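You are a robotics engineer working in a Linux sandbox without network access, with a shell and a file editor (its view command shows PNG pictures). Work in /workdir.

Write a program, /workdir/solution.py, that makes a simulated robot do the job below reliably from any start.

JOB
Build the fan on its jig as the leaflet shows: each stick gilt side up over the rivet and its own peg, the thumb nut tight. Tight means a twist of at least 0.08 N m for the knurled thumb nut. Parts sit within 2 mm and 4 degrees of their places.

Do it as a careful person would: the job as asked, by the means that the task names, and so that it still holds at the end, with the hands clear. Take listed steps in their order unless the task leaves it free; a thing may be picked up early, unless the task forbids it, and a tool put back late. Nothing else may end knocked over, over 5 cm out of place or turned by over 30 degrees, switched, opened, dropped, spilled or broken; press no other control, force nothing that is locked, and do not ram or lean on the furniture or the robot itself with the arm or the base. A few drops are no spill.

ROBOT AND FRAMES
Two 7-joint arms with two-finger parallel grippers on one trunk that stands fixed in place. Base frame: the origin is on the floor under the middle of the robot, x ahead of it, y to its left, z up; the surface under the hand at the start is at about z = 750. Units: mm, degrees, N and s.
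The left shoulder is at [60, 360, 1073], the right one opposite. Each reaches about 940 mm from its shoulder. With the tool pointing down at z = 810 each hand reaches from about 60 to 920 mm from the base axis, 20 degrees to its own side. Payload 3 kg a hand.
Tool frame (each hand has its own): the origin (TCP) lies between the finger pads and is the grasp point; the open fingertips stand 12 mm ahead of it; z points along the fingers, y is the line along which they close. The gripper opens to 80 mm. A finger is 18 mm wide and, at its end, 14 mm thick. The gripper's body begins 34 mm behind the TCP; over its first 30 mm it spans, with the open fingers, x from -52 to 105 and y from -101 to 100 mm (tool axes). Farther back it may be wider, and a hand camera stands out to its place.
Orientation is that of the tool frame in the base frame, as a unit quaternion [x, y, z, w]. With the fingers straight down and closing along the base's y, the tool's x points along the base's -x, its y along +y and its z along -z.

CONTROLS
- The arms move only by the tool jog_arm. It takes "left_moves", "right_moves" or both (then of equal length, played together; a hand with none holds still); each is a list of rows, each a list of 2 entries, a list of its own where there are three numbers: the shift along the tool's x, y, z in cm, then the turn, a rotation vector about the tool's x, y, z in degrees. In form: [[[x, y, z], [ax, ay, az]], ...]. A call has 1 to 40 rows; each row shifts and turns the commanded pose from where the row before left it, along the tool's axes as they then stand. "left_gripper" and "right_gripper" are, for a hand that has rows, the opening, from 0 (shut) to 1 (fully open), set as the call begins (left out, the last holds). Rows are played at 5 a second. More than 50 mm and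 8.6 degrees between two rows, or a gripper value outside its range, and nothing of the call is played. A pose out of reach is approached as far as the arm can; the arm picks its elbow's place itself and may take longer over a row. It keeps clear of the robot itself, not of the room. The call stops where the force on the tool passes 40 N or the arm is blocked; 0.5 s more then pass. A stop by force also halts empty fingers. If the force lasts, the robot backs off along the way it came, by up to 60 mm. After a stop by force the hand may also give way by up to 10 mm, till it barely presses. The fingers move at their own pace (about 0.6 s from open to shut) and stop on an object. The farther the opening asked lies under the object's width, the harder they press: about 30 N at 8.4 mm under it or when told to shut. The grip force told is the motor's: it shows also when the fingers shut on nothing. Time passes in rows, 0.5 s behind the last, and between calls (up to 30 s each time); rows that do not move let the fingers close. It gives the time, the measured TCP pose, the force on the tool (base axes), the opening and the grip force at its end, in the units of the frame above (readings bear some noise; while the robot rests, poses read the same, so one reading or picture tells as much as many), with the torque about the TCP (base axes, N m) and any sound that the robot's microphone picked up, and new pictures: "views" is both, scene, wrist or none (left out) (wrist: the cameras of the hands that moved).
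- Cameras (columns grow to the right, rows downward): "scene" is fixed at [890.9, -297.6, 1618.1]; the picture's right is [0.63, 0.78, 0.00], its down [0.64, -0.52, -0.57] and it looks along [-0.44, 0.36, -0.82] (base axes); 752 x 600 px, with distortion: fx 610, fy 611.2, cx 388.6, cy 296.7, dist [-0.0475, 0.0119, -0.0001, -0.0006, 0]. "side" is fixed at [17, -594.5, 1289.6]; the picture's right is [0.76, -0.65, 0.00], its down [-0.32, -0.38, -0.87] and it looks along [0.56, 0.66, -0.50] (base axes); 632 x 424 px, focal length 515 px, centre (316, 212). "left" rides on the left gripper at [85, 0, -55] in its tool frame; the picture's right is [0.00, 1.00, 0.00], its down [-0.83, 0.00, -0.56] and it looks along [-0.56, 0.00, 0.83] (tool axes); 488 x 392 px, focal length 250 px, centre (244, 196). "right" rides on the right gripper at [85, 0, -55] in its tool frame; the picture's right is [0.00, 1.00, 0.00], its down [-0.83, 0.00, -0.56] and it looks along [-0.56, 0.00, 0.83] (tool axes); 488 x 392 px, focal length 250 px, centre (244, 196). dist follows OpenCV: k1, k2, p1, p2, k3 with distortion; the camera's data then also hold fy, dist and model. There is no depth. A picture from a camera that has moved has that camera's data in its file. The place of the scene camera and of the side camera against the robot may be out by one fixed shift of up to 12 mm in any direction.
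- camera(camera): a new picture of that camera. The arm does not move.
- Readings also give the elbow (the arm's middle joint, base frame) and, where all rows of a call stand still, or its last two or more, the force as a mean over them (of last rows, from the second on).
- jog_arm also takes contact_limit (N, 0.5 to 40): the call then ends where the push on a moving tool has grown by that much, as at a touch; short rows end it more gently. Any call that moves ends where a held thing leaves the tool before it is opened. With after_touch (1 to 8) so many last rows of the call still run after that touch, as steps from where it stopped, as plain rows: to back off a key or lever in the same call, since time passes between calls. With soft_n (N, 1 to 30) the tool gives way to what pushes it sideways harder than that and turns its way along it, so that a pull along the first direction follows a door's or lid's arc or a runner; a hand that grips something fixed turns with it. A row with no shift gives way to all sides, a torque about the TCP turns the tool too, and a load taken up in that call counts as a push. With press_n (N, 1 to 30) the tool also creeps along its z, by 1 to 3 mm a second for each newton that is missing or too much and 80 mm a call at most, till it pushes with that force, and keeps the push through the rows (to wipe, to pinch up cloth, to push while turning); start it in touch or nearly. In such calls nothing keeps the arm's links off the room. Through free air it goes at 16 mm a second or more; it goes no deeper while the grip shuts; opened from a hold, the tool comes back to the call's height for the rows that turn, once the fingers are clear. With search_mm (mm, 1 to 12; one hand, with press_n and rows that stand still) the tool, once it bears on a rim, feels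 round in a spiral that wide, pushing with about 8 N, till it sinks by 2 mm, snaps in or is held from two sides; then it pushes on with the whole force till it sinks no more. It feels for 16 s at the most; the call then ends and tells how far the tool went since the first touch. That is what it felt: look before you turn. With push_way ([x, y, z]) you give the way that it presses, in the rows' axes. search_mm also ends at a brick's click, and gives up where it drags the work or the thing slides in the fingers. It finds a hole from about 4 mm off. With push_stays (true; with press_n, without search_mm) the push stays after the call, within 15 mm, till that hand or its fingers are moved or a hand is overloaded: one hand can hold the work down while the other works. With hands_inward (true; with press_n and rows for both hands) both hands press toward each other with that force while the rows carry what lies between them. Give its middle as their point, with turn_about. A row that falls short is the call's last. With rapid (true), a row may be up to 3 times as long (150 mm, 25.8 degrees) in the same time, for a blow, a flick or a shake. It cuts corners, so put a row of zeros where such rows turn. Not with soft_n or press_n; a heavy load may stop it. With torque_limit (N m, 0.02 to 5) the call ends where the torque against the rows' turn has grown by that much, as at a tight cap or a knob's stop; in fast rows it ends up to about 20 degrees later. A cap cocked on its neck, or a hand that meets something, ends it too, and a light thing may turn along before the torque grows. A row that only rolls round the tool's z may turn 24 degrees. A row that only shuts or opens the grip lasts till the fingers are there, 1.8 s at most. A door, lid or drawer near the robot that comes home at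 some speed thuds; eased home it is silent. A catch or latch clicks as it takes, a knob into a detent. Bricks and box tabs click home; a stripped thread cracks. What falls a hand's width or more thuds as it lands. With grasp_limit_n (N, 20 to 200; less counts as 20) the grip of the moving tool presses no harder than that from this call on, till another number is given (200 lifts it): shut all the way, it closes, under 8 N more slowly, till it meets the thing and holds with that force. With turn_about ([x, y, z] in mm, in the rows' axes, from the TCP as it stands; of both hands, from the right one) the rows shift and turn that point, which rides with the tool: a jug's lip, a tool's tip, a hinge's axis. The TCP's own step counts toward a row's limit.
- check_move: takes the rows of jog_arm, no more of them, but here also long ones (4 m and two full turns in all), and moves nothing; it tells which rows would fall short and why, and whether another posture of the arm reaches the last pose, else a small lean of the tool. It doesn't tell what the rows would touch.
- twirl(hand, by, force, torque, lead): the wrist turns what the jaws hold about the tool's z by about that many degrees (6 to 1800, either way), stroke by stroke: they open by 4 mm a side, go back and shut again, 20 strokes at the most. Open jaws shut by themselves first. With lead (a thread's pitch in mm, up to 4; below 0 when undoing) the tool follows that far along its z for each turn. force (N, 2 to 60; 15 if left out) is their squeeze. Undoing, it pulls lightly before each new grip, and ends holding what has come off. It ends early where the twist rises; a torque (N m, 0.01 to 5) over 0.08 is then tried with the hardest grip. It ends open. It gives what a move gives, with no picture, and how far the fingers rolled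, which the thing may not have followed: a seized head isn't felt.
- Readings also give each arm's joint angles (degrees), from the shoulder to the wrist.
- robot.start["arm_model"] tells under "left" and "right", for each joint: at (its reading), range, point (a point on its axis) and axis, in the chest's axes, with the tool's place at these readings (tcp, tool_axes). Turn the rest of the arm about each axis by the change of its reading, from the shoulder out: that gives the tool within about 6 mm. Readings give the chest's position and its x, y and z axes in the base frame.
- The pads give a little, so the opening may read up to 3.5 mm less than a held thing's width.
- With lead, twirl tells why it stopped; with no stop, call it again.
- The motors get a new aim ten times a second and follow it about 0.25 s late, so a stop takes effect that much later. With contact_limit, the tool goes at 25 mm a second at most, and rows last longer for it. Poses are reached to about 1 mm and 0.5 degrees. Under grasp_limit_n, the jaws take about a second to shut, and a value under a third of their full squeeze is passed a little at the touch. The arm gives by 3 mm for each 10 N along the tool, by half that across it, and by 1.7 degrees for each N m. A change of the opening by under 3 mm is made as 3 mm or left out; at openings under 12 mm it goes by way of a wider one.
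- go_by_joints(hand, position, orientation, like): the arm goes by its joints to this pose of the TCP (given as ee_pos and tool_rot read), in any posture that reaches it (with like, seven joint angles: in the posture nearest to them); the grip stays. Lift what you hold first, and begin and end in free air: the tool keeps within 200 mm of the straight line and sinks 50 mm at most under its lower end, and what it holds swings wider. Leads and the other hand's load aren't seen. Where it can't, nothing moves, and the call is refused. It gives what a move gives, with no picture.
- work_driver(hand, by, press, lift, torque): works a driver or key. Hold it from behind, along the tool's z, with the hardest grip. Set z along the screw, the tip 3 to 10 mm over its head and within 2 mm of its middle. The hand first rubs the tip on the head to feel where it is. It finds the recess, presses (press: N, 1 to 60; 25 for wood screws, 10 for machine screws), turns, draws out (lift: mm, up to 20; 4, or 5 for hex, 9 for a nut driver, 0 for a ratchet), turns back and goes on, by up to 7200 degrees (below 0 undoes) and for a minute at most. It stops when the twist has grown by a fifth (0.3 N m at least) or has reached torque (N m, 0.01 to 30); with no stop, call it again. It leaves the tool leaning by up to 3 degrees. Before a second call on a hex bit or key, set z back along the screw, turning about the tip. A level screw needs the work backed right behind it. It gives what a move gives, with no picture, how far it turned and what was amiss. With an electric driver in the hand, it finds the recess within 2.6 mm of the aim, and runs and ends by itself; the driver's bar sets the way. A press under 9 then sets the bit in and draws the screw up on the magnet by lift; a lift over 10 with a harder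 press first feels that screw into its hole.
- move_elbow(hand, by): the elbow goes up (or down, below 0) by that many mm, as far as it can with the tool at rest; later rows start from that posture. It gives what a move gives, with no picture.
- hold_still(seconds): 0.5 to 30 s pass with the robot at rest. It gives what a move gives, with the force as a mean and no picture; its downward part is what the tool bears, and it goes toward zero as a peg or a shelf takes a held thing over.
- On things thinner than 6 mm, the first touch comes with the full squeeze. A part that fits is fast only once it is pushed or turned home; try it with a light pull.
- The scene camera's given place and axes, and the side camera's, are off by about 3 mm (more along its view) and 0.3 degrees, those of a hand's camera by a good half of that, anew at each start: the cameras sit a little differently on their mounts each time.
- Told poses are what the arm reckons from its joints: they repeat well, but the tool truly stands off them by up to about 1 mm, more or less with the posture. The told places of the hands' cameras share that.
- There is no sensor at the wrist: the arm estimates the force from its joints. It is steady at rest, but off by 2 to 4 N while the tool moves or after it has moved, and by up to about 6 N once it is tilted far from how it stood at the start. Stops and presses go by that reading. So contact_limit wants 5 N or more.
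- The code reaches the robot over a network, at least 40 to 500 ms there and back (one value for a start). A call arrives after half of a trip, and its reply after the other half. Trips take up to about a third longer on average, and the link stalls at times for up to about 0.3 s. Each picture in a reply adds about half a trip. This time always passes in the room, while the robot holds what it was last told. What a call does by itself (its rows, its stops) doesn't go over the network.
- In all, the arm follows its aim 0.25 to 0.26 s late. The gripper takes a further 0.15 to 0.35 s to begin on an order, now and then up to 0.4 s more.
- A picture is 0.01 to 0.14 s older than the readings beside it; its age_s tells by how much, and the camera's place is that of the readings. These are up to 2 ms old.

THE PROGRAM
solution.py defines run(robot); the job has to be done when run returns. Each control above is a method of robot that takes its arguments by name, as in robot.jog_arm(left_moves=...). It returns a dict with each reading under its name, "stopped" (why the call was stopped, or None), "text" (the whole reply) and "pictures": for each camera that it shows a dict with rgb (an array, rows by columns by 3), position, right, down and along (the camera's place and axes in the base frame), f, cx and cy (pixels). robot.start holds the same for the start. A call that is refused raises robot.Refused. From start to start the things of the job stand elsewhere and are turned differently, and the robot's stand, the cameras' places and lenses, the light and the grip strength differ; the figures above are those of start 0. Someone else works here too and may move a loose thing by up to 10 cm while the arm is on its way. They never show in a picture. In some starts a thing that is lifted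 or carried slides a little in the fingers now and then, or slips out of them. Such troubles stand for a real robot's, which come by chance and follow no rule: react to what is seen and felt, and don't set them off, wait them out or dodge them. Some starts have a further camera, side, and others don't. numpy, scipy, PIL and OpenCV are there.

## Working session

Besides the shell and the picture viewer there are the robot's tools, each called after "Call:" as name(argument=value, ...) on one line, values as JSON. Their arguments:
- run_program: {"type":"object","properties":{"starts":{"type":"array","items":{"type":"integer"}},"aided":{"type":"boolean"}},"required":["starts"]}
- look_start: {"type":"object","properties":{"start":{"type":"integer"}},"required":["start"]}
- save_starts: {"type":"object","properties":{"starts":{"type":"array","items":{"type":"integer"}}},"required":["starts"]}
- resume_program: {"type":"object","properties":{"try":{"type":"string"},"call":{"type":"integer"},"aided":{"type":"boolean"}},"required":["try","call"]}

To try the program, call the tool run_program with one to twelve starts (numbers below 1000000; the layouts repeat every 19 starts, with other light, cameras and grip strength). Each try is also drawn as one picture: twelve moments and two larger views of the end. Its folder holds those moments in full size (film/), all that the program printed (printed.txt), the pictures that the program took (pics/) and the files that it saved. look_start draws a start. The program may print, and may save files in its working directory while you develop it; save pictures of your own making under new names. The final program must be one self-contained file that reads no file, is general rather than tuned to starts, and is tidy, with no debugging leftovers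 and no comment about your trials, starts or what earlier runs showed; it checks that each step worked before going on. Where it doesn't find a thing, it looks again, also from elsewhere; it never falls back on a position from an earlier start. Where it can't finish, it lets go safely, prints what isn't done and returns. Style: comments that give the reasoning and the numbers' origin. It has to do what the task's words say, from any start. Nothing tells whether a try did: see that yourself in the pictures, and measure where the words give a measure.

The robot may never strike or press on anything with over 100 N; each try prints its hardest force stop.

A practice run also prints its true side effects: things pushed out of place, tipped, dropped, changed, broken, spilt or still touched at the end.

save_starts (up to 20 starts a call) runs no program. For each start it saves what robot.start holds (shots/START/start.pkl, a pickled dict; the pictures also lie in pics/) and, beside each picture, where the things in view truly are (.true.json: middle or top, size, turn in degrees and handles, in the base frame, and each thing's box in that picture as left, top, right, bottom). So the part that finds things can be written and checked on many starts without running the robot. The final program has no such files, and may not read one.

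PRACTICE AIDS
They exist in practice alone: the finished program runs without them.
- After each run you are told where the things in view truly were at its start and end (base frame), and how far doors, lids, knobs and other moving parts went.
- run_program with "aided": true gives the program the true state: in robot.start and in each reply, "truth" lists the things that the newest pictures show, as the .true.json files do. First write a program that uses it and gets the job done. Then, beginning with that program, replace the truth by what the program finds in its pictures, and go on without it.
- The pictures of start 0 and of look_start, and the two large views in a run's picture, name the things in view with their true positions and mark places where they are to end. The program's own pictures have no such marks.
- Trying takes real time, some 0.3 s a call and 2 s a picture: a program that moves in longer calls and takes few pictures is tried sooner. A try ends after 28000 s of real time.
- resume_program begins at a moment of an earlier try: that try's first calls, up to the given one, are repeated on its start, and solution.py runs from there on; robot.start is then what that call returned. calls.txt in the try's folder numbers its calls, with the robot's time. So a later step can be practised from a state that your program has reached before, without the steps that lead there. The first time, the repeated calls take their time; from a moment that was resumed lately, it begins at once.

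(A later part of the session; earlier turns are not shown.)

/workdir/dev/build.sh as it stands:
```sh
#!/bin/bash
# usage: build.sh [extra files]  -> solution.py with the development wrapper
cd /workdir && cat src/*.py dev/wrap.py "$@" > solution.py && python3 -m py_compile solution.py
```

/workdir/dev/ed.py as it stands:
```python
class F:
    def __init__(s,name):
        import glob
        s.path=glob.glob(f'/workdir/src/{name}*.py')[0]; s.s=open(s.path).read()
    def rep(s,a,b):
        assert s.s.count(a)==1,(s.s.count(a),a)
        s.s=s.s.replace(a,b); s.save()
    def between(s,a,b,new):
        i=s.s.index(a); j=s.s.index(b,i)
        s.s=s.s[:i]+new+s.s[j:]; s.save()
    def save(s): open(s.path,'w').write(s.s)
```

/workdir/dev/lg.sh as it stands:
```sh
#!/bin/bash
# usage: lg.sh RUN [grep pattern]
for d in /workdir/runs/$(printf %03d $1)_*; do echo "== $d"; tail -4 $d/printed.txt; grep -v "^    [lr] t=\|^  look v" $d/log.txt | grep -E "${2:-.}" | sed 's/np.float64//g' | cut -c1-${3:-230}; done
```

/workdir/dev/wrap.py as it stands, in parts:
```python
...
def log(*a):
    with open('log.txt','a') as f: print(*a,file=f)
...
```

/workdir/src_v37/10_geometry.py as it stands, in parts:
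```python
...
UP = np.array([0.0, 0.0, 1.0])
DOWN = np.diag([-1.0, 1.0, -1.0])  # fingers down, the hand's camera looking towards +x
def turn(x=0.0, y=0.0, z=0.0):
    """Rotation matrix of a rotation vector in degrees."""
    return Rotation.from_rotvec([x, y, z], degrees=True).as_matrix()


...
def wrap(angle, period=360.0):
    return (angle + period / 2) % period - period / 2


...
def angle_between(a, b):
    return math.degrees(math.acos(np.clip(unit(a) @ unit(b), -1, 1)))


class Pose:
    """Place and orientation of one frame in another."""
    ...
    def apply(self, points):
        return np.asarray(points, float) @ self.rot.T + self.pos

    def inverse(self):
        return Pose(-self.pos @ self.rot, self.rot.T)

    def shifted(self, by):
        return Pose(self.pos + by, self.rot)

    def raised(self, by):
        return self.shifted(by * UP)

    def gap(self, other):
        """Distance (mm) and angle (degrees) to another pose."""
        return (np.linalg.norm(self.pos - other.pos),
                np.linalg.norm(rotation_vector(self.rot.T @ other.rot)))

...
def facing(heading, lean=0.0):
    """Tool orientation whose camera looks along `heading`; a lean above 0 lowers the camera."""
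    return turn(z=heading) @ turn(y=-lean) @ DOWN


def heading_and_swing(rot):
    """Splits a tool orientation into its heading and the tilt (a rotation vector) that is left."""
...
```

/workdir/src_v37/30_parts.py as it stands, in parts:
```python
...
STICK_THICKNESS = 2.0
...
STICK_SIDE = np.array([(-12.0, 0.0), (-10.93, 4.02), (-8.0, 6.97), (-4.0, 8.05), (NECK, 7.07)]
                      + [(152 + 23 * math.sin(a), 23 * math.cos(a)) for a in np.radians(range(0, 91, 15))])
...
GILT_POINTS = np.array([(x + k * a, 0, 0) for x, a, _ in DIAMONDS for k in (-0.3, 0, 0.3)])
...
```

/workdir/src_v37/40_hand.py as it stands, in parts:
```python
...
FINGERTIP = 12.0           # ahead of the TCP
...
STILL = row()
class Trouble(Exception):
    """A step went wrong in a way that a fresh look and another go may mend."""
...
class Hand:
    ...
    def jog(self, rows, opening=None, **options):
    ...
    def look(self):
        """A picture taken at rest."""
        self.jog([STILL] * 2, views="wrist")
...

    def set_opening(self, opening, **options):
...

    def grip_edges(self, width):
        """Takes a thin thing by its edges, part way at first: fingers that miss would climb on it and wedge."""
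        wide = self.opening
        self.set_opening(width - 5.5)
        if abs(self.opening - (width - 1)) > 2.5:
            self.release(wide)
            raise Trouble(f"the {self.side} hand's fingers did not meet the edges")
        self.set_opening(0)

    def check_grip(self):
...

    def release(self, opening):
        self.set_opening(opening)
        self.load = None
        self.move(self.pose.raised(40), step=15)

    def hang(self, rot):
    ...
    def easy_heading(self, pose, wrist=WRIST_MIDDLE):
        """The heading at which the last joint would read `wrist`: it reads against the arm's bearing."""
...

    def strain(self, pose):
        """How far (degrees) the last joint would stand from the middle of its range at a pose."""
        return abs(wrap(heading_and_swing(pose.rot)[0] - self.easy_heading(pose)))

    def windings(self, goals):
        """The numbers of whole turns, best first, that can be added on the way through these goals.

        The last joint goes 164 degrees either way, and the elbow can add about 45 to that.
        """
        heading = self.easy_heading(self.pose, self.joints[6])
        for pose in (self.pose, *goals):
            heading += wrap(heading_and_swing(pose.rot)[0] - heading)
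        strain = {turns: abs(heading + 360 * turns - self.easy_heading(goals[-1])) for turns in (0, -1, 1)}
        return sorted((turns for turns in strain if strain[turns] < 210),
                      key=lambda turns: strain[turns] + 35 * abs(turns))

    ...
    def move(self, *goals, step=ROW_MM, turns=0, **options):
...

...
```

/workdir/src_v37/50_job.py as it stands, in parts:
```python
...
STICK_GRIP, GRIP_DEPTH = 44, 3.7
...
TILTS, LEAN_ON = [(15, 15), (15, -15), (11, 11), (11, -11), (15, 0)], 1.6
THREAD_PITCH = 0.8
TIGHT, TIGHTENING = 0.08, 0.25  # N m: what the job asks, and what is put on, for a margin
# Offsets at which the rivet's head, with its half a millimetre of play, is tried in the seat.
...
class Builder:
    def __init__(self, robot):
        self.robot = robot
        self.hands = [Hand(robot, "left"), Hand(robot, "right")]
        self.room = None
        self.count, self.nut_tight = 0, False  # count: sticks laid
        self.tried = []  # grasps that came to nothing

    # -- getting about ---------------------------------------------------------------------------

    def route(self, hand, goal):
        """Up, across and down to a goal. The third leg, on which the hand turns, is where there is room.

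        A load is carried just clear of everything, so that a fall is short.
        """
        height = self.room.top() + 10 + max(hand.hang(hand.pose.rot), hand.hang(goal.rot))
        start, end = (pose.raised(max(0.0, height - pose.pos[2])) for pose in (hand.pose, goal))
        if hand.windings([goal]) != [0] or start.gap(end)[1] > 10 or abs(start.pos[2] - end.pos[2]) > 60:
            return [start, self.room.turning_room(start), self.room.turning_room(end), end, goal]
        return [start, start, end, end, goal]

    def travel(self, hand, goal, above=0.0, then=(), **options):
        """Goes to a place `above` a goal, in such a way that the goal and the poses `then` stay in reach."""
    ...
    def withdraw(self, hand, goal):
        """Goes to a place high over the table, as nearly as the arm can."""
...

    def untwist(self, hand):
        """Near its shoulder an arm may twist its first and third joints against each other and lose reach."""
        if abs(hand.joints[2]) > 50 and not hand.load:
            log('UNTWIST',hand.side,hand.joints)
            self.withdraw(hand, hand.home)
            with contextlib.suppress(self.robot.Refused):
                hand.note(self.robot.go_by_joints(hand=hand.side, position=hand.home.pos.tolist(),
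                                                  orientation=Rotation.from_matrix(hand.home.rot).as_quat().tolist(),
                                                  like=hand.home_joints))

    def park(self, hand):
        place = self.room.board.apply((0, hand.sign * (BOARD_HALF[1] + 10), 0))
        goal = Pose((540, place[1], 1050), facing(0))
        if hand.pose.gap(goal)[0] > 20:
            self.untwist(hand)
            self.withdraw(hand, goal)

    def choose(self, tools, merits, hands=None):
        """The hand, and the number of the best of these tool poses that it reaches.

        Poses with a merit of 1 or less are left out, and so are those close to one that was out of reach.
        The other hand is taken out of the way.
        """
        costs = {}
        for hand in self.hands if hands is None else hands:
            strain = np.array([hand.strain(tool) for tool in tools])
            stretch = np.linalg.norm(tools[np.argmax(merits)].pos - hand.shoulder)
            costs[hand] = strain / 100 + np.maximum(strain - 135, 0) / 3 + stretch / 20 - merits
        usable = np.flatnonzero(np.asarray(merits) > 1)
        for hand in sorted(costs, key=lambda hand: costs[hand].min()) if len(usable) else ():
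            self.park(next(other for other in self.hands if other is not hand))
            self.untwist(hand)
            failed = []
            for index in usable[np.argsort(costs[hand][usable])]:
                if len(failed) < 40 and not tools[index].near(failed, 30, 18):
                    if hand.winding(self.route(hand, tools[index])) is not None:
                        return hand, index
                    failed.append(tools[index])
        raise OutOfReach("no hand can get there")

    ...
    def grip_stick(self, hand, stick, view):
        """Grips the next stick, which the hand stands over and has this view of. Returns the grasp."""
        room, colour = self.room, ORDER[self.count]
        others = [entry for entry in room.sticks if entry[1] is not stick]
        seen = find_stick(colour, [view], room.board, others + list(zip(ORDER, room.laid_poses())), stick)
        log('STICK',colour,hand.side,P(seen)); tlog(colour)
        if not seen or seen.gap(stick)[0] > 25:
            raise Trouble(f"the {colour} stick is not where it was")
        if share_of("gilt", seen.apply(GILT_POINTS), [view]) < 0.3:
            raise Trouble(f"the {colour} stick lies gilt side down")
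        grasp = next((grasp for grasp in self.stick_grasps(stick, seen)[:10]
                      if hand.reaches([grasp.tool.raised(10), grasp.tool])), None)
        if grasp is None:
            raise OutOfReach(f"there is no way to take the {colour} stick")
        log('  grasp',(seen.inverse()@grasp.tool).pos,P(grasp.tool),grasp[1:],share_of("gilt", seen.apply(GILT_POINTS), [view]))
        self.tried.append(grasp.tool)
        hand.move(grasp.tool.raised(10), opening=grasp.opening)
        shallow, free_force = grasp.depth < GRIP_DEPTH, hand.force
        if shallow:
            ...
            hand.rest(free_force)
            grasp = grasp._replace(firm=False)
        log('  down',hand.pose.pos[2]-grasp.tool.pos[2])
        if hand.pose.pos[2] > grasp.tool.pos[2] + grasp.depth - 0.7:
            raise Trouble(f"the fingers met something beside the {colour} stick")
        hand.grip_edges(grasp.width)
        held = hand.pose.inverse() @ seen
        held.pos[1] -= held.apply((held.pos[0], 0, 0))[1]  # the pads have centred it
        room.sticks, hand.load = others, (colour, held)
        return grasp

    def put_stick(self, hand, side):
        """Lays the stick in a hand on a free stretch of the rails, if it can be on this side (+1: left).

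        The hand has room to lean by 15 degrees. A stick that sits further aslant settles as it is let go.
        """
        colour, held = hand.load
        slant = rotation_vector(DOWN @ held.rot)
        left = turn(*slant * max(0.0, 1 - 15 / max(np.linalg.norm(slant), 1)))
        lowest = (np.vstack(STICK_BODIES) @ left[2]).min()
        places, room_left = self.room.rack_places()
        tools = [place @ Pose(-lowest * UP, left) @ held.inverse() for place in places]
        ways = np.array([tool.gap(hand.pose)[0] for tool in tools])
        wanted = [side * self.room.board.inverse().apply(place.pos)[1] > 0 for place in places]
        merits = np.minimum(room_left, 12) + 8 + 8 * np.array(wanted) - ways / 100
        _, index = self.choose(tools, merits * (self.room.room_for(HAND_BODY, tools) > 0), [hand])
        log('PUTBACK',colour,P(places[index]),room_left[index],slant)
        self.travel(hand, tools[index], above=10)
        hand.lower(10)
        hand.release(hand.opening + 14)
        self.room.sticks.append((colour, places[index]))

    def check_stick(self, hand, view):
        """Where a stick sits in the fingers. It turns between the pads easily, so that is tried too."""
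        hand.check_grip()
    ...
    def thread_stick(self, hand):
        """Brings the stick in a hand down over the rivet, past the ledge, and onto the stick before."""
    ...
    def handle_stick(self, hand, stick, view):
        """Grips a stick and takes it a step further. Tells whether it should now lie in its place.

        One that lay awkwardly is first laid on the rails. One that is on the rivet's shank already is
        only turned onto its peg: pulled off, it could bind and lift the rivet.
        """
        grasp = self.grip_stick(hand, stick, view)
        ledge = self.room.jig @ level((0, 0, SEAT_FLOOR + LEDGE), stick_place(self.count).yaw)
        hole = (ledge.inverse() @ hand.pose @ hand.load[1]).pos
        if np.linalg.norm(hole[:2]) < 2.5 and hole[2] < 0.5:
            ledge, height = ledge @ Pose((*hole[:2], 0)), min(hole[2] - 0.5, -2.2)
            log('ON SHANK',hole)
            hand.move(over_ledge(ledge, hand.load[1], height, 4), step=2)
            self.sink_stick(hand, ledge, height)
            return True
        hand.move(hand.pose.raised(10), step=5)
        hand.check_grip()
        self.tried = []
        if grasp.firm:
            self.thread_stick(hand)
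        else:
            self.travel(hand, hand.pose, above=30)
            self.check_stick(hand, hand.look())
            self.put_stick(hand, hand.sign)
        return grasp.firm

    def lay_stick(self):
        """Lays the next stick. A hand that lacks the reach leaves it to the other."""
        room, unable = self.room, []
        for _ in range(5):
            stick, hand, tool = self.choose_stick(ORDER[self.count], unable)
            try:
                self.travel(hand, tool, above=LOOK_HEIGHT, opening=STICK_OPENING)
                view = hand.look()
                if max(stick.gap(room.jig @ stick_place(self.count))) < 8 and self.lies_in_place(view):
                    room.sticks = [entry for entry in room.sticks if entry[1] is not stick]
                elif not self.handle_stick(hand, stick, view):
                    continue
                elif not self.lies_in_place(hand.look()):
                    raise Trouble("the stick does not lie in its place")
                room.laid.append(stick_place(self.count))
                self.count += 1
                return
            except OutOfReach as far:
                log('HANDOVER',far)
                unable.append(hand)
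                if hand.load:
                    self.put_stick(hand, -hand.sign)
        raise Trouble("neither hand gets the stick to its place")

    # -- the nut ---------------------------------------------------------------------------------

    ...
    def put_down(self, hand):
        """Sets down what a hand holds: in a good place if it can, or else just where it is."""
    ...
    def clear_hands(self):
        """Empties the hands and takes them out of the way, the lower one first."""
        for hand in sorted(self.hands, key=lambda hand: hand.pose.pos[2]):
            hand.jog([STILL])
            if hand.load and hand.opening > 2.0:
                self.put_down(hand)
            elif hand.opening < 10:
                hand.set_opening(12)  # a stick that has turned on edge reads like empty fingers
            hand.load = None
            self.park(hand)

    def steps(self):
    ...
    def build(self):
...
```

```bash
cd /workdir; cat > /tmp/e1.py <<'E'
exec(open('/workdir/dev/ed.py').read())
f=F('40')
f.between('    def strain(self, pose):','    def windings','''    def strain(self, pose):
        """What a pose costs the arm, on the scale of the millimetres of room that it is weighed against.

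        The last joint should stay off its ends. Within 295 mm of the shoulder the elbow is folded up,
        and a wrist that passes through straight may flip over; its bend is fitted to the readings.
        """
        roll = abs(wrap(heading_and_swing(pose.rot)[0] - self.easy_heading(pose)))
        outward = (pose.pos - self.shoulder) * (1, 1, 0)
        reach = np.linalg.norm(outward)
        bend = (reach - 300) / 10 + (pose.pos[2] - 780) / 5 + 90 - angle_between(pose.rot[:, 2], outward)
        return roll / 100 + max(roll - 135, 0) / 3 + 40 * (reach < 295) + max(5 - bend, 0)

''')
f.rep('''    def release(self, opening):
        self.set_opening(opening)
        self.load = None
        self.move(self.pose.raised(40), step=15)
''','''    def release(self, opening, away=UP):
        self.set_opening(opening)
        self.load = None
        self.move(self.pose.shifted(40 * away), step=15)
''')
f.rep('''            self.release(wide)
            raise''','''            self.release(wide, -self.pose.rot[:, 2])
            raise''')
f=F('50')
f.rep('''            strain = np.array([hand.strain(tool) for tool in tools])
            stretch = np.linalg.norm(tools[np.argmax(merits)].pos - hand.shoulder)
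            costs[hand] = strain / 100 + np.maximum(strain - 135, 0) / 3 + stretch / 20 - merits
''','''            stretch = np.linalg.norm(tools[np.argmax(merits)].pos - hand.shoulder)
            costs[hand] = np.array([hand.strain(tool) for tool in tools]) + stretch / 20 - merits
''')
f.rep('''            self.park(next(other for other in self.hands if other is not hand))
''','''            self.park(self.other(hand))
''')
f.rep('''    # -- getting about ---------------------------------------------------------------------------

''','''    # -- getting about ---------------------------------------------------------------------------

    def other(self, hand):
        return next(other for other in self.hands if other is not hand)

''')
f.rep('''        """Near its shoulder an arm may twist its first and third joints against each other and lose reach."""
        if abs(hand.joints[2]) > 50 and not hand.load:
''','''        """Near its shoulder an arm may twist its upper arm or its forearm right round, and lose reach."""
        if max(abs(hand.joints[2]), abs(hand.joints[4])) > 50 and not hand.load:
''')
f.rep('''        if hand.pose.gap(goal)[0] > 20:
            self.untwist(hand)
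            self.withdraw(hand, goal)
''','''        for _ in range(2):
            if hand.pose.gap(goal)[0] > 20:
                self.untwist(hand)
                self.withdraw(hand, goal)
''')
f.rep('''        """Grips the next stick, which the hand stands over and has this view of. Returns the grasp."""
''','''        """Grips the next stick, which the hand stands over and has this view of.

        Tells whether the grasp is firm, and whether the gilt side is up.
        """
''')
f.rep('''        if share_of("gilt", seen.apply(GILT_POINTS), [view]) < 0.3:
            raise Trouble(f"the {colour} stick lies gilt side down")
''','')
f.rep('''        room.sticks, hand.load = others, (colour, held)
        return grasp
''','''        room.sticks, hand.load = others, (colour, held)
        return grasp.firm, share_of("gilt", seen.apply(GILT_POINTS), [view]) > 0.3

    def turn_over(self, giver):
        """Holds a stick on edge between the arms, for the other hand to take it from its other face."""
        taker, (colour, held) = self.other(giver), giver.load
        along = max((STICK_GRIP, 75), key=lambda x: abs(x - held.pos[0]))
        width = 2 * np.interp(along, *STICK_SIDE.T)
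        stick = Pose(MEETING, turn(x=-90 * giver.sign))
        flipped = stick @ Pose(-STICK_THICKNESS * UP, turn(x=180))
        grasp = flipped @ Pose((along, 0, FINGERTIP - 7), DOWN)
        self.untwist(taker)
        for hand, goal in ((giver, stick @ held.inverse()), (taker, grasp @ Pose((0, 0, -60)))):
            self.travel(hand, Pose(goal.pos + (0, 70 * hand.sign, 0), facing(0)))
            hand.move(goal, opening=None if hand is giver else width + 24)
        giver.check_grip()
        taker.move(grasp, step=4, contact_limit=8)
        log('MEET',giver.pose.gap(stick @ held.inverse()),taker.pose.gap(grasp))
        taker.grip_edges(width)
        taker.load = colour, taker.pose.inverse() @ flipped
        giver.release(giver.opening + 24, -giver.pose.rot[:, 2])
        for hand in (giver, taker):
            hand.move(Pose(hand.pose.pos + (0, 70 * hand.sign, 0), facing(0)))
        self.park(giver)
        return taker
''')
f.rep('''        One that lay awkwardly is first laid on the rails. One that is on the rivet's shank already is
        only turned onto its peg: pulled off, it could bind and lift the rivet.
        """
        grasp = self.grip_stick(hand, stick, view)
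''','''        One that lay awkwardly, or gilt side down, is first laid on the rails. One that is on the rivet's
        shank already is only turned onto its peg: pulled off, it could bind and lift the rivet.
        """
        firm, gilt_up = self.grip_stick(hand, stick, view)
''')
f.rep('''        if np.linalg.norm(hole[:2]) < 2.5 and hole[2] < 0.5:''','''        if gilt_up and np.linalg.norm(hole[:2]) < 2.5 and hole[2] < 0.5:''')
f.rep('''        if grasp.firm:
            self.thread_stick(hand)
        else:
            self.travel(hand, hand.pose, above=30)
            self.check_stick(hand, hand.look())
            self.put_stick(hand, hand.sign)
        return grasp.firm
''','''        if firm and gilt_up:
            self.thread_stick(hand)
            return True
        if gilt_up:
            self.travel(hand, hand.pose, above=30)
        else:
            hand = self.turn_over(hand)
        self.check_stick(hand, hand.look())
        self.put_stick(hand, hand.sign)
        return False
''')
f.rep('''                if hand.load:
                    self.put_stick(hand, -hand.sign)
''','''                if hand.load:
                    self.put_stick(hand, -hand.sign)
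                elif self.other(hand).load:
                    raise
''')
f.rep('''THREAD_PITCH = 0.8
''','''MEETING = (520.0, 0.0, 1000.0)  # where a stick changes hands: they can lie on their sides there
THREAD_PITCH = 0.8
''')
f.rep('''            hand.jog([STILL])
            if hand.load and hand.opening > 2.0:
                self.put_down(hand)
            elif hand.opening < 10:
                hand.set_opening(12)  # a stick that has turned on edge reads like empty fingers
            hand.load = None
            self.park(hand)
''','''            with contextlib.suppress(Trouble, self.robot.Refused):
                hand.jog([STILL])
                if hand.load and hand.opening > 2.0:
                    self.put_down(hand)
                elif hand.opening < 10:
                    hand.set_opening(12)  # a stick that has turned on edge reads like empty fingers
                hand.load = None
                self.park(hand)
''')
E
python3 /tmp/e1.py; cat > dev/xflip.py <<'E'

_share=share_of; _forced=set(); _B=[]
def share_of(name,points,views):
    s=_share(name,points,views)
    if name=='gilt':
        log('  gilt',s)
        if _B[0].count in (0,1) and _B[0].count not in _forced:
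            if _B[1]==_B[0].count: _forced.add(_B[0].count); return 0.0
            _B[1]=_B[0].count
    return s
_init=Builder.__init__
def _init2(self,robot): _init(self,robot); _B.extend([self,-1])
Builder.__init__=_init2
_lay=Builder.lay_stick
def _lay2(self):
    if self.count==2: raise SystemExit
    _lay(self)
Builder.lay_stick=_lay2
def run(robot):
    try: Builder(robot).build()
    except SystemExit: pass
E
dev/build.sh dev/xflip.py && echo ok
```

```text
ok
```

Call:
run_program(starts=[59,64], aided=true)

```text
start 59: the program ran to its end; ended at 1504 s after 672 calls; force stops 0; side effects: none; picture: runs/039_start59/film.png
truly, at the start (base frame, mm): fan jig middle [493.0, 50.0, 780.0], turned -90.0 degrees; fan rivet middle [361.0, -35.0, 775.0], turned -177.0 degrees; fan guard stick middle [373.0, 347.0, 770.0], turned 90.0 degrees; red fan stick middle [538.0, -246.0, 770.0], turned -90.0 degrees; orange fan stick middle [503.0, 347.0, 770.0], turned 90.0 degrees; yellow fan stick middle [343.0, -246.0, 770.0], turned -90.0 degrees; green fan stick middle [603.0, -246.0, 770.0], turned -90.0 degrees; teal fan stick middle [438.0, 347.0, 770.0], turned 90.0 degrees; blue fan stick middle [408.0, -246.0, 770.0], turned -90.0 degrees; purple fan stick middle [568.0, 347.0, 770.0], turned 90.0 degrees; fan guard stick middle [473.0, -246.0, 770.0], turned -90.0 degrees; knurled thumb nut middle [267.0, 253.0, 757.0], turned 113.0 degrees; fan kit board middle [468.0, 50.0, 759.0], turned -90.0 degrees; fan leaflet middle [779.0, 34.0, 883.0], turned -86.0 degrees
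truly, at the end (base frame, mm): fan jig middle [493.0, 50.0, 780.0], turned -90.0 degrees; fan rivet middle [413.0, 50.0, 789.0], turned -91.0 degrees; fan guard stick middle [459.0, 118.0, 779.0], turned 56.0 degrees; red fan stick middle [474.0, 106.0, 781.0], turned 42.0 degrees; orange fan stick middle [503.0, 347.0, 770.0], turned 90.0 degrees; yellow fan stick middle [343.0, -246.0, 770.0], turned -90.0 degrees; green fan stick middle [603.0, -246.0, 770.0], turned -90.0 degrees; teal fan stick middle [438.0, 347.0, 770.0], turned 90.0 degrees; blue fan stick middle [408.0, -246.0, 770.0], turned -90.0 degrees; purple fan stick middle [568.0, 347.0, 770.0], turned 90.0 degrees; fan guard stick middle [473.0, -246.0, 770.0], turned -90.0 degrees; knurled thumb nut middle [267.0, 253.0, 757.0], turned 113.0 degrees; fan kit board middle [468.0, 50.0, 759.0], turned -90.0 degrees; fan leaflet middle [779.0, 34.0, 883.0], turned -86.0 degrees
Looking again: the rivet does not go into its seat
Looking again: the left hand was stopped in row 8 (left hand): the held thing left the tool; the commanded pose is now the measured one
Looking again: the left hand was stopped in row 4 (left hand): the held thing left the tool; the commanded pose is now the measured one
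Looking again: the stick sits badly in the fingers
Looking again: the stick sits badly in the fingers
Looking again: the right hand's fingers did not meet the edges
Looking again: the left hand's fingers did not meet the edges

start 64: the program ran to its end; ended at 576 s after 312 calls; force stops 0; side effects: none; picture: runs/039_start64/film.png
truly, at the start (base frame, mm): fan jig middle [493.0, 50.0, 780.0], turned -90.0 degrees; fan rivet middle [293.0, 375.0, 775.0], turned -58.0 degrees; fan guard stick middle [373.0, 347.0, 770.0], turned 90.0 degrees; red fan stick middle [538.0, -246.0, 770.0], turned -90.0 degrees; orange fan stick middle [503.0, 347.0, 770.0], turned 90.0 degrees; yellow fan stick middle [343.0, -246.0, 770.0], turned -90.0 degrees; green fan stick middle [603.0, -246.0, 770.0], turned -90.0 degrees; teal fan stick middle [438.0, 347.0, 770.0], turned 90.0 degrees; blue fan stick middle [408.0, -246.0, 770.0], turned -90.0 degrees; purple fan stick middle [568.0, 347.0, 770.0], turned 90.0 degrees; fan guard stick middle [473.0, -246.0, 770.0], turned -90.0 degrees; knurled thumb nut middle [278.0, 57.0, 757.0], turned -111.0 degrees; fan kit board middle [468.0, 50.0, 759.0], turned -90.0 degrees; fan leaflet middle [788.0, 52.0, 883.0], turned -89.0 degrees
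truly, at the end (base frame, mm): fan jig middle [493.0, 50.0, 780.0], turned -90.0 degrees; fan rivet middle [413.0, 50.0, 789.0], turned -90.0 degrees; fan guard stick middle [458.0, 117.0, 779.0], turned 56.0 degrees; red fan stick middle [474.0, 105.0, 781.0], turned 42.0 degrees; orange fan stick middle [503.0, 347.0, 770.0], turned 90.0 degrees; yellow fan stick middle [343.0, -246.0, 770.0], turned -90.0 degrees; green fan stick middle [603.0, -246.0, 770.0], turned -90.0 degrees; teal fan stick middle [438.0, 347.0, 770.0], turned 90.0 degrees; blue fan stick middle [408.0, -246.0, 770.0], turned -90.0 degrees; purple fan stick middle [568.0, 347.0, 770.0], turned 90.0 degrees; fan guard stick middle [473.0, -246.0, 770.0], turned -90.0 degrees; knurled thumb nut middle [278.0, 57.0, 757.0], turned -111.0 degrees; fan kit board middle [468.0, 50.0, 759.0], turned -90.0 degrees; fan leaflet middle [788.0, 52.0, 883.0], turned -89.0 degrees
Looking again: the stick sits badly in the fingers
```

```bash
cd /workdir; dev/lg.sh 39 "TROUBLE|HANDOVER|UNTWIST|PUTBACK|PUT |PICK|TRIAL|LAID|grasp|twirl|DROP|STICK|MEET|gilt|held|seat|pressed|home|TRUE (fan guard|red|fan rivet)|down|touch" 200
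```

```text
== /workdir/runs/039_start59
Looking again: the stick sits badly in the fingers
Looking again: the stick sits badly in the fingers
Looking again: the right hand's fingers did not meet the edges
Looking again: the left hand's fingers did not meet the edges
  TRUE fan rivet [361.0, -35.0, 775.0] -177.0 0 [759.0, 791.0]
  TRUE fan rivet [361.0, -35.0, 775.0] -177.0 0 [759.0, 791.0]
PICK rivet right (361.52,-35.00,786.92) yaw -90.00 tilt 180.00 (90.0, array([0., 0., 0.])) 20.0
  TRUE fan rivet [361.0, -35.0, 775.0] -177.0 0 [759.0, 791.0]
  touch 801.5
  home 801.5 [ 1.05 -0.04 28.51] 760.1909041035565
  TRUE fan rivet [442.0, 50.0, 789.0] -179.0 0 [773.0, 805.0]
  held (1.05,-0.04,27.17) yaw -92.22 tilt 178.68 -> (-1.19,-0.03,27.12) yaw -92.22 tilt 178.85 0.84
  seat [-0.08  0.85 -4.55] True
  pressed 4.399999999999977
  held (-1.19,-0.03,27.15) yaw -92.22 tilt 178.85 -> (-1.17,0.11,27.13) yaw -92.92 tilt 178.84 0.82
  seat [ 0.14 -0.61 -4.31] True
  pressed 4.2999999999999545
  held (-1.17,0.11,27.20) yaw -92.92 tilt 178.84 -> (-1.15,0.09,27.18) yaw -92.77 tilt 178.92 0.87
  seat [ 0.14  0.32 -4.32] True
  pressed 4.2000000000000455
  held (-1.15,0.09,27.13) yaw -92.77 tilt 178.92 -> (-1.12,0.19,27.12) yaw -93.48 tilt 178.96 0.87
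  seat [-0.28 -0.61 -4.42] True
  pressed 4.399999999999977
  held (-1.12,0.19,26.99) yaw -93.48 tilt 178.96 -> (-0.87,0.16,26.98) yaw -93.72 tilt 179.02 0.89
  seat [-0.21  0.94 -4.31] True
  pressed 4.2999999999999545
  held (-0.87,0.16,27.19) yaw -93.72 tilt 179.02 -> (-1.08,0.20,27.17) yaw -94.36 tilt 179.07 0.8
  seat [ 0.81 -0.26 -4.32] True
  pressed 4.2000000000000455
  held (-1.08,0.20,27.25) yaw -94.36 tilt 179.07 -> (-1.10,0.25,27.24) yaw -94.58 tilt 179.10 0.87
  seat [-0.12 -0.56 -4.52] True
  pressed 4.399999999999977
TROUBLE the rivet does not go into its seat
PUT rivet (318.02,-51.10,786.81) yaw -30.00 tilt 180.00 (150.0, array([0., 0., 0.])) 18.550192387852007
  TRUE fan rivet [319.0, -53.0, 775.0] -115.0 0 [759.0, 791.0]
  TRUE fan rivet [319.0, -53.0, 775.0] -115.0 0 [759.0, 791.0]
UNTWIST right [-10.5, 15.6, 52.6, 153.8, -37.2, 20.4, -88.7]
PICK rivet right (318.33,-52.05,786.22) yaw -80.00 tilt 180.00 (100.0, array([0., 0., 0.])) 20.0
  TRUE fan rivet [319.0, -53.0, 775.0] -115.0 0 [759.0, 791.0]
  touch 800.6
  home 800.6 [-0.32 -0.02 28.8 ] 760.2210414089841
  TRUE fan rivet [442.0, 51.0, 789.0] -90.0 0 [773.0, 805.0]
  held (-0.32,-0.02,26.70) yaw -144.96 tilt 179.18 -> (0.23,-0.26,26.71) yaw -146.00 tilt 178.65 0.93
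  seat [ 0.19 -0.   -0.09] True
  pressed 0.0
  TRUE fan rivet [413.0, 50.0, 789.0] -91.0 0 [773.0, 805.0]
  TRUE fan rivet [413.0, 50.0, 789.0] -91.0 0 [773.0, 805.0]
STICK guard left (372.74,264.52,772.32) yaw 89.83 tilt 0.44
  TRUE fan guard stick [373.0, 347.0, 770.0] 90.0 0 [769.0, 771.0]
  TRUE fan guard stick [473.0, -246.0, 770.0] -90.0 0 [769.0, 771.0]
  gilt 0.9230769230769231
  grasp [43.95 -0.04  8.3 ] (372.87,308.52,780.35) yaw -90.17 tilt 180.00 ((34.50542372881356), (14.50542372881356), 3.7, True, 43.0) 0.9230769230769231
  down 0.3518554840446768
  gilt 0.9230769230769231
TROUBLE the left hand was stopped in row 8 (left hand): the held thing left the tool; the commanded pose is now the measured one
  TRUE fan rivet [413.0, 50.0, 789.0] -91.0 0 [773.0, 805.0]
  TRUE fan rivet [413.0, 50.0, 789.0] -91.0 0 [773.0, 805.0]
STICK guard left (383.45,157.84,765.91) yaw 46.93 tilt 4.52
  TRUE fan guard stick [440.0, 219.0, 767.0] 47.0 175 [758.0, 775.0]
  TRUE fan guard stick [473.0, -246.0, 770.0] -90.0 0 [769.0, 771.0]
  gilt 0.0
  grasp [44.   -0.46  7.36] (413.22,189.68,775.41) yaw -133.07 tilt 177.21 ((34.50542372881356), (14.50542372881356), 4.629550655400037, True, 43.0) 0.0
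  down 0.18758036914573495
  gilt 0.0
MEET ((1.0159831872654033), (0.23777250880282702)) ((0.734846922834916), (5.705509427319191e-15))
  held [74.85 -0.38 -1.4 ] [1.75 1.52 0.22] 0.85 1
PUTBACK guard (376.63,264.22,770.94) yaw 90.02 tilt 0.00 15.047109420583979 [1.75 1.52 0.22]
STICK guard left (376.89,269.82,772.76) yaw 89.95 tilt 0.51
  TRUE fan guard stick [377.0, 352.0, 770.0] 90.0 0 [769.0, 771.0]
  TRUE fan guard stick [473.0, -246.0, 770.0] -90.0 0 [769.0, 771.0]
  gilt 0.9230769230769231
  grasp [43.93 -0.03  8.3 ] (376.93,313.81,780.71) yaw -90.05 tilt 180.00 ((34.50542372881356), (14.50542372881356), 3.7, True, 43.0) 0.9230769230769231
  down -0.41275609444812744
  gilt 0.9230769230769231
TROUBLE the left hand was stopped in row 4 (left hand): the held thing left the tool; the commanded pose is now the measured one
  TRUE fan rivet [413.0, 50.0, 789.0] -91.0 0 [773.0, 805.0]
  TRUE fan rivet [413.0, 50.0, 789.0] -91.0 0 [773.0, 805.0]
STICK guard left (379.22,263.55,772.04) yaw 90.26 tilt 0.36
  TRUE fan guard stick [379.0, 346.0, 770.0] 90.0 0 [769.0, 771.0]
  TRUE fan guard stick [473.0, -246.0, 770.0] -90.0 0 [769.0, 771.0]
  gilt 0.9230769230769231
  grasp [43.95 -0.01  8.3 ] (379.02,307.55,780.07) yaw -89.74 tilt 180.00 ((34.50542372881356), (14.50542372881356), 3.7, True, 43.0) 0.9230769230769231
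  down -0.17287766804622606
  gilt 0.9230769230769231
  held [44.39  0.28  7.49] [ 0.2   0.36 -0.34] 0.98 1
  held [43.16  0.32 -0.98] [-0.04 13.68 -0.31] 0.91 16
TRIAL 0 0 61 (15, 15) [0.99 0.25 4.68] slip [-0.28 13.32  0.01]
  held [45.42  0.44 -2.06] [-0.26 13.55 -0.48] 0.98 1
TROUBLE the stick sits badly in the fingers
PUTBACK guard (376.63,264.29,770.86) yaw 90.04 tilt 0.00 15.13063545417458 [-0.26 13.55 -0.48]
UNTWIST left [106.1, 18.2, -81.0, 166.8, 20.0, 17.3, 95.4]
  TRUE fan rivet [413.0, 50.0, 789.0] -90.0 0 [773.0, 805.0]
  TRUE fan rivet [413.0, 50.0, 789.0] -90.0 0 [773.0, 805.0]
STICK guard left (376.85,265.05,771.99) yaw 89.80 tilt 0.37
  TRUE fan guard stick [377.0, 347.0, 770.0] 90.0 0 [769.0, 771.0]
  TRUE fan guard stick [473.0, -246.0, 770.0] -90.0 0 [769.0, 771.0]
  gilt 0.9230769230769231
  grasp [43.95 -0.02  8.3 ] (377.00,309.04,780.04) yaw -90.20 tilt 180.00 ((34.50542372881356), (14.50542372881356), 3.7, True, 43.0) 0.9230769230769231
  down 0.26490696352561827
  gilt 0.9230769230769231
  held [48.54  0.2   4.87] [ 0.28  3.5  -0.19] 0.87 2
  held [44.52  0.31 -4.04] [ 1.37 18.2  -0.64] 0.93 16
TRIAL 0 0 75 (15, 15) [2.75 0.74 7.28] slip [ 1.08 14.7  -0.46]
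  held [44.26  0.28 -4.96] [ 1.25 19.61 -0.52] 0.91 1
TROUBLE the stick sits badly in the fingers
PUTBACK guard (376.52,264.23,770.98) yaw 90.05 tilt 0.00 15.300857997458934 [ 1.25 19.61 -0.52]
UNTWIST left [116.0, 21.3, -88.7, 167.6, 22.9, 19.1, 94.7]
  TRUE fan rivet [413.0, 50.0, 789.0] -90.0 0 [773.0, 805.0]
  TRUE fan rivet [413.0, 50.0, 789.0] -90.0 0 [773.0, 805.0]
STICK guard left (377.58,263.83,772.48) yaw 89.89 tilt 0.39
  TRUE fan guard stick [378.0, 346.0, 770.0] 90.0 0 [769.0, 771.0]
  TRUE fan guard stick [473.0, -246.0, 770.0] -90.0 0 [769.0, 771.0]
  gilt 0.9230769230769231
  grasp [43.94 -0.01  8.3 ] (377.66,307.83,780.49) yaw -90.11 tilt 180.00 ((34.50542372881356), (14.50542372881356), 3.7, True, 43.0) 0.9230769230769231
  down -0.48782278878286434
  gilt 0.9230769230769231
  held [44.12  0.23  7.82] [ 0.12  0.49 -0.22] 0.97 1
  held [44.19  0.29  7.72] [ 0.12  0.57 -0.28] 0.92 1
TRIAL 0 0 89 (15, 15) [-0.11  0.93 -2.02] slip [ 0.01  0.08 -0.05]
LAID 0 (0.20,-0.35,0.08) yaw -0.02 tilt 0.01 [ 0.2  -0.41  0.08] 0.97
  TRUE fan guard stick [459.0, 118.0, 779.0] 56.0 0 [778.0, 780.0]
  TRUE fan guard stick [473.0, -246.0, 770.0] -90.0 0 [769.0, 771.0]
STICK red right (537.81,-164.71,771.86) yaw -89.94 tilt 0.50
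  TRUE red fan stick [538.0, -246.0, 770.0] -90.0 0 [769.0, 771.0]
  gilt 0.8461538461538461
  grasp [43.94 -0.04  8.3 ] (537.85,-208.70,779.85) yaw 90.06 tilt 180.00 ((34.50542372881356), (14.50542372881356), 3.7, True, 43.0) 0.8461538461538461
  down 0.35250964204976754
  gilt 0.8461538461538461
MEET ((1.0329034108400406), (0.3448562660501542)) ((0.9433981132056602), (0.36242384902719765))
  held [75.28  0.08  5.26] [ 0.4   0.28 -0.05] 0.84 18
PUTBACK red (376.70,264.40,770.89) yaw 90.02 tilt 0.01 15.146472697643844 [ 0.4   0.28 -0.05]
STICK red left (376.15,264.94,772.14) yaw 90.00 tilt 0.44
  TRUE red fan stick [376.0, 347.0, 770.0] 90.0 180 [769.0, 771.0]
  gilt 0.0
  grasp [43.94 -0.02  8.3 ] (376.15,308.94,780.12) yaw -90.00 tilt 180.00 ((34.50542372881356), (14.50542372881356), 3.7, True, 43.0) 0.0
  down 0.7831523034683414
  gilt 0.0
MEET ((1.0444118185738063), (0.2835998228999299)) ((0.3464101615138281), (0.1810843126070868))
TROUBLE the right hand's fingers did not meet the edges
UNTWIST right [25.5, 23.6, -14.2, 120.7, 103.2, 87.1, -53.4]
PUTBACK red (541.82,-165.55,770.92) yaw -89.98 tilt 0.01 16.46241628381142 [-0.19  0.5  -0.  ]
STICK red right (540.76,-163.03,771.86) yaw -89.91 tilt 0.32
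  TRUE red fan stick [541.0, -244.0, 770.0] -90.0 180 [769.0, 771.0]
  gilt 0.0
  grasp [43.96 -0.02  8.3 ] (540.82,-207.03,779.94) yaw 90.09 tilt 180.00 ((34.50542372881356), (14.50542372881356), 3.7, True, 43.0) 0.0
  down 0.7595233607830778
  gilt 0.0
MEET ((1.0581234151961472), (0.5558064636390747)) ((0.5099019513592339), (0.2562727885580807))
TROUBLE the left hand's fingers did not meet the edges
UNTWIST left [16.0, 23.3, -3.9, 120.4, 101.0, 84.1, -54.1]
PUTBACK red (541.92,-165.60,770.86) yaw -89.95 tilt 0.01 16.55114267136628 [-0.4   0.53 -0.07]
STICK red right (542.40,-163.11,772.32) yaw -89.97 tilt 0.46
  TRUE red fan stick [543.0, -245.0, 770.0] -90.0 180 [769.0, 771.0]
  gilt 0.0
  grasp [43.94 -0.02  8.3 ] (542.42,-207.11,780.29) yaw 90.03 tilt 180.00 ((34.50542372881356), (14.50542372881356), 3.7, True, 43.0) 0.0
  down -0.08624994349690951
  gilt 0.0
MEET ((0.7763425909288963), (0.40988804813174834)) ((0.8062257748298127), (0.3624238490272118))
  held [76.13 -0.39  3.76] [-0.04  0.01  0.27] 0.98 1
PUTBACK red (376.67,264.34,770.72) yaw 90.04 tilt 0.01 15.157354028759215 [-0.04  0.01  0.27]
STICK red left (375.69,268.04,771.81) yaw 88.65 tilt 0.39
  TRUE red fan stick [377.0, 350.0, 770.0] 89.0 0 [769.0, 771.0]
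  gilt 0.7692307692307693
  grasp [43.95 -0.02  8.3 ] (376.73,312.03,779.84) yaw -91.35 tilt 180.00 ((34.50542372881356), (14.50542372881356), 3.7, True, 43.0) 0.7692307692307693
  down -0.43600006630367716
  gilt 0.7692307692307693
  held [44.15  0.14  6.7 ] [-0.09  0.56 -0.14] 0.96 1
  held [44.28  0.19  6.66] [-0.07  0.57 -0.19] 0.96 1
TRIAL 1 0 115 (15, 15) [-0.69 -0.12 -2.11] slip [ 0.03  0.01 -0.06]
LAID 1 (0.64,0.58,0.03) yaw 0.06 tilt 0.02 [ 0.64  0.71 -0.  ] 0.96
  TRUE red fan stick [474.0, 106.0, 781.0] 42.0 0 [780.0, 782.0]
== /workdir/runs/039_start64
Looking again: the stick sits badly in the fingers
  TRUE fan rivet [293.0, 375.0, 775.0] -58.0 0 [759.0, 791.0]
  TRUE fan rivet [293.0, 375.0, 775.0] -58.0 0 [759.0, 791.0]
PICK rivet right (293.14,374.43,786.53) yaw -60.00 tilt 180.00 (120.0, array([0., 0., 0.])) 20.0
  TRUE fan rivet [293.0, 375.0, 775.0] -58.0 0 [759.0, 791.0]
  touch 800.5
  home 800.4 [ 1.22  0.02 27.82] 759.6704557426689
  TRUE fan rivet [442.0, 51.0, 789.0] -89.0 0 [773.0, 805.0]
  held (1.22,0.02,26.72) yaw -92.59 tilt 179.57 -> (1.91,0.08,26.74) yaw -93.09 tilt 179.53 0.98
  seat [ 1.1  -0.06 -0.08] True
  pressed 0.10000000000002274
  TRUE fan rivet [413.0, 50.0, 789.0] -90.0 0 [773.0, 805.0]
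  TRUE fan rivet [413.0, 50.0, 789.0] -90.0 0 [773.0, 805.0]
STICK guard left (372.93,264.20,772.20) yaw 89.86 tilt 0.38
  TRUE fan guard stick [373.0, 347.0, 770.0] 90.0 0 [769.0, 771.0]
  TRUE fan guard stick [473.0, -246.0, 770.0] -90.0 0 [769.0, 771.0]
  gilt 0.9230769230769231
  grasp [43.95 -0.02  8.3 ] (373.04,308.20,780.22) yaw -90.14 tilt 180.00 ((34.50542372881356), (14.50542372881356), 3.7, True, 43.0) 0.9230769230769231
  down 0.07895776130692411
  gilt 0.9230769230769231
MEET ((0.5222239350904035), (0.4008116774368486)) ((0.8485281374238783), (0.11460882805729415))
  held [74.66  0.27  2.79] [-2.86 -0.32 -0.11] 0.67 18
PUTBACK guard (377.93,263.19,770.58) yaw 89.92 tilt 0.00 14.911392691271999 [-2.86 -0.32 -0.11]
STICK guard left (376.50,262.42,772.10) yaw 90.09 tilt 0.55
  TRUE fan guard stick [376.0, 345.0, 770.0] 90.0 180 [769.0, 771.0]
  TRUE fan guard stick [473.0, -246.0, 770.0] -90.0 0 [769.0, 771.0]
  gilt 0.0
  grasp [43.95 -0.06  8.3 ] (376.43,306.42,780.12) yaw -89.91 tilt 180.00 ((34.50542372881356), (14.50542372881356), 3.7, True, 43.0) 0.0
  down -0.11605023743936727
  gilt 0.0
MEET ((0.7840205901632613), (0.26736945157838227)) ((0.7810249675906656), (0.36242384902721453))
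  held [73.94 -0.19  3.52] [0.33 0.23 0.16] 0.97 1
PUTBACK guard (377.93,263.19,770.58) yaw 89.92 tilt 0.00 14.911392691271999 [0.33 0.23 0.16]
STICK guard left (376.97,262.16,772.11) yaw 90.09 tilt 0.39
  TRUE fan guard stick [377.0, 345.0, 770.0] 90.0 0 [769.0, 771.0]
  TRUE fan guard stick [473.0, -246.0, 770.0] -90.0 0 [769.0, 771.0]
  gilt 0.9230769230769231
  grasp [43.95 -0.02  8.3 ] (376.90,306.15,780.14) yaw -89.91 tilt 180.00 ((34.50542372881356), (14.50542372881356), 3.7, True, 43.0) 0.9230769230769231
  down 0.35954473828121536
  gilt 0.9230769230769231
  held [43.67  0.02  8.29] [0.17 0.16 0.08] 0.98 1
  held [42.69  0.29  0.25] [-0.05 13.11 -0.32] 0.94 16
TRIAL 0 0 23 (15, 15) [-0.29  0.62  5.75] slip [-0.22 12.94 -0.42]
  held [42.75  0.28  0.21] [-0.2  13.12 -0.31] 0.96 1
TROUBLE the stick sits badly in the fingers
PUTBACK guard (377.93,263.19,770.58) yaw 89.92 tilt 0.00 14.911392691271999 [-0.2  13.12 -0.31]
UNTWIST left [107.2, 18.6, -81.2, 166.3, 22.2, 18.2, 94.1]
  TRUE fan rivet [413.0, 50.0, 789.0] -90.0 0 [773.0, 805.0]
  TRUE fan rivet [413.0, 50.0, 789.0] -90.0 0 [773.0, 805.0]
STICK guard left (378.75,262.10,772.05) yaw 89.91 tilt 0.45
  TRUE fan guard stick [379.0, 345.0, 770.0] 90.0 0 [769.0, 771.0]
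  TRUE fan guard stick [473.0, -246.0, 770.0] -90.0 0 [769.0, 771.0]
  gilt 0.9230769230769231
  grasp [43.95 -0.04  8.3 ] (378.82,306.10,780.07) yaw -90.09 tilt 180.00 ((34.50542372881356), (14.50542372881356), 3.7, True, 43.0) 0.9230769230769231
  down 0.43334974769948076
  gilt 0.9230769230769231
  held [44.25  0.09  8.36] [-0.06  0.32 -0.02] 0.97 1
  held [44.29  0.13  8.37] [-0.03  0.35 -0.06] 0.97 1
TRIAL 0 0 37 (15, 15) [-0.21  0.02 -1.83] slip [ 0.04  0.03 -0.04]
LAID 0 (0.26,0.32,0.13) yaw -0.13 tilt 0.03 [0.26 0.   0.19] 0.94
  TRUE fan guard stick [459.0, 118.0, 779.0] 56.0 0 [778.0, 780.0]
  TRUE fan guard stick [473.0, -246.0, 770.0] -90.0 0 [769.0, 771.0]
STICK red right (537.89,-165.43,771.25) yaw -90.24 tilt 0.36
  TRUE red fan stick [538.0, -246.0, 770.0] -90.0 0 [769.0, 771.0]
  gilt 0.9230769230769231
  grasp [43.96 -0.04  8.3 ] (537.70,-209.43,779.36) yaw 89.76 tilt 180.00 ((34.50542372881356), (14.50542372881356), 3.7, True, 43.0) 0.9230769230769231
  down -0.3561055949256797
  gilt 0.9230769230769231
MEET ((0.3770726543109243), (0.1218818010198359)) ((1.3038404810405317), (0.1985081808125908))
  held [75.94  0.27  2.68] [ 1.89  0.25 -0.16] 0.7 18
PUTBACK red (377.89,263.16,770.58) yaw 89.92 tilt 0.00 14.847302146023765 [ 1.89  0.25 -0.16]
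STICK red left (378.10,263.92,771.78) yaw 89.85 tilt 0.50
  TRUE red fan stick [378.0, 346.0, 770.0] 90.0 180 [769.0, 771.0]
  gilt 0.0
  grasp [43.95 -0.05  8.3 ] (378.21,307.92,779.82) yaw -90.15 tilt 180.00 ((34.50542372881356), (14.50542372881356), 3.7, True, 43.0) 0.0
  down 0.48035872374862265
  gilt 0.0
MEET ((0.3782328070616132), (0.3633601240908761)) ((0.5916079783099424), (0.2807326807306205))
  held [74.94  0.53  3.07] [ 0.24  0.34 -0.31] 0.97 1
PUTBACK red (542.31,-167.06,770.56) yaw -90.08 tilt 0.00 16.2391393420412 [ 0.24  0.34 -0.31]
STICK red right (542.00,-166.92,771.13) yaw -89.88 tilt 0.38
  TRUE red fan stick [543.0, -248.0, 770.0] -90.0 0 [769.0, 771.0]
  gilt 0.9230769230769231
  grasp [43.96 -0.03  8.3 ] (542.09,-210.92,779.19) yaw 90.12 tilt 180.00 ((34.50542372881356), (14.50542372881356), 3.7, True, 43.0) 0.9230769230769231
  down 0.40601578605696886
  gilt 0.9230769230769231
  held [44.17 -0.08  7.8 ] [-0.22  0.52  0.22] 0.95 1
  held [44.24 -0.05  7.73] [-0.15  0.58  0.15] 0.95 1
TRIAL 1 0 45 (15, 15) [ 0.05 -0.01 -1.95] slip [ 0.07  0.05 -0.06]
LAID 1 (0.11,0.49,0.01) yaw -0.18 tilt 0.05 [ 0.11  0.07 -0.1 ] 0.95
  TRUE red fan stick [474.0, 105.0, 781.0] 42.0 0 [780.0, 782.0]
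```

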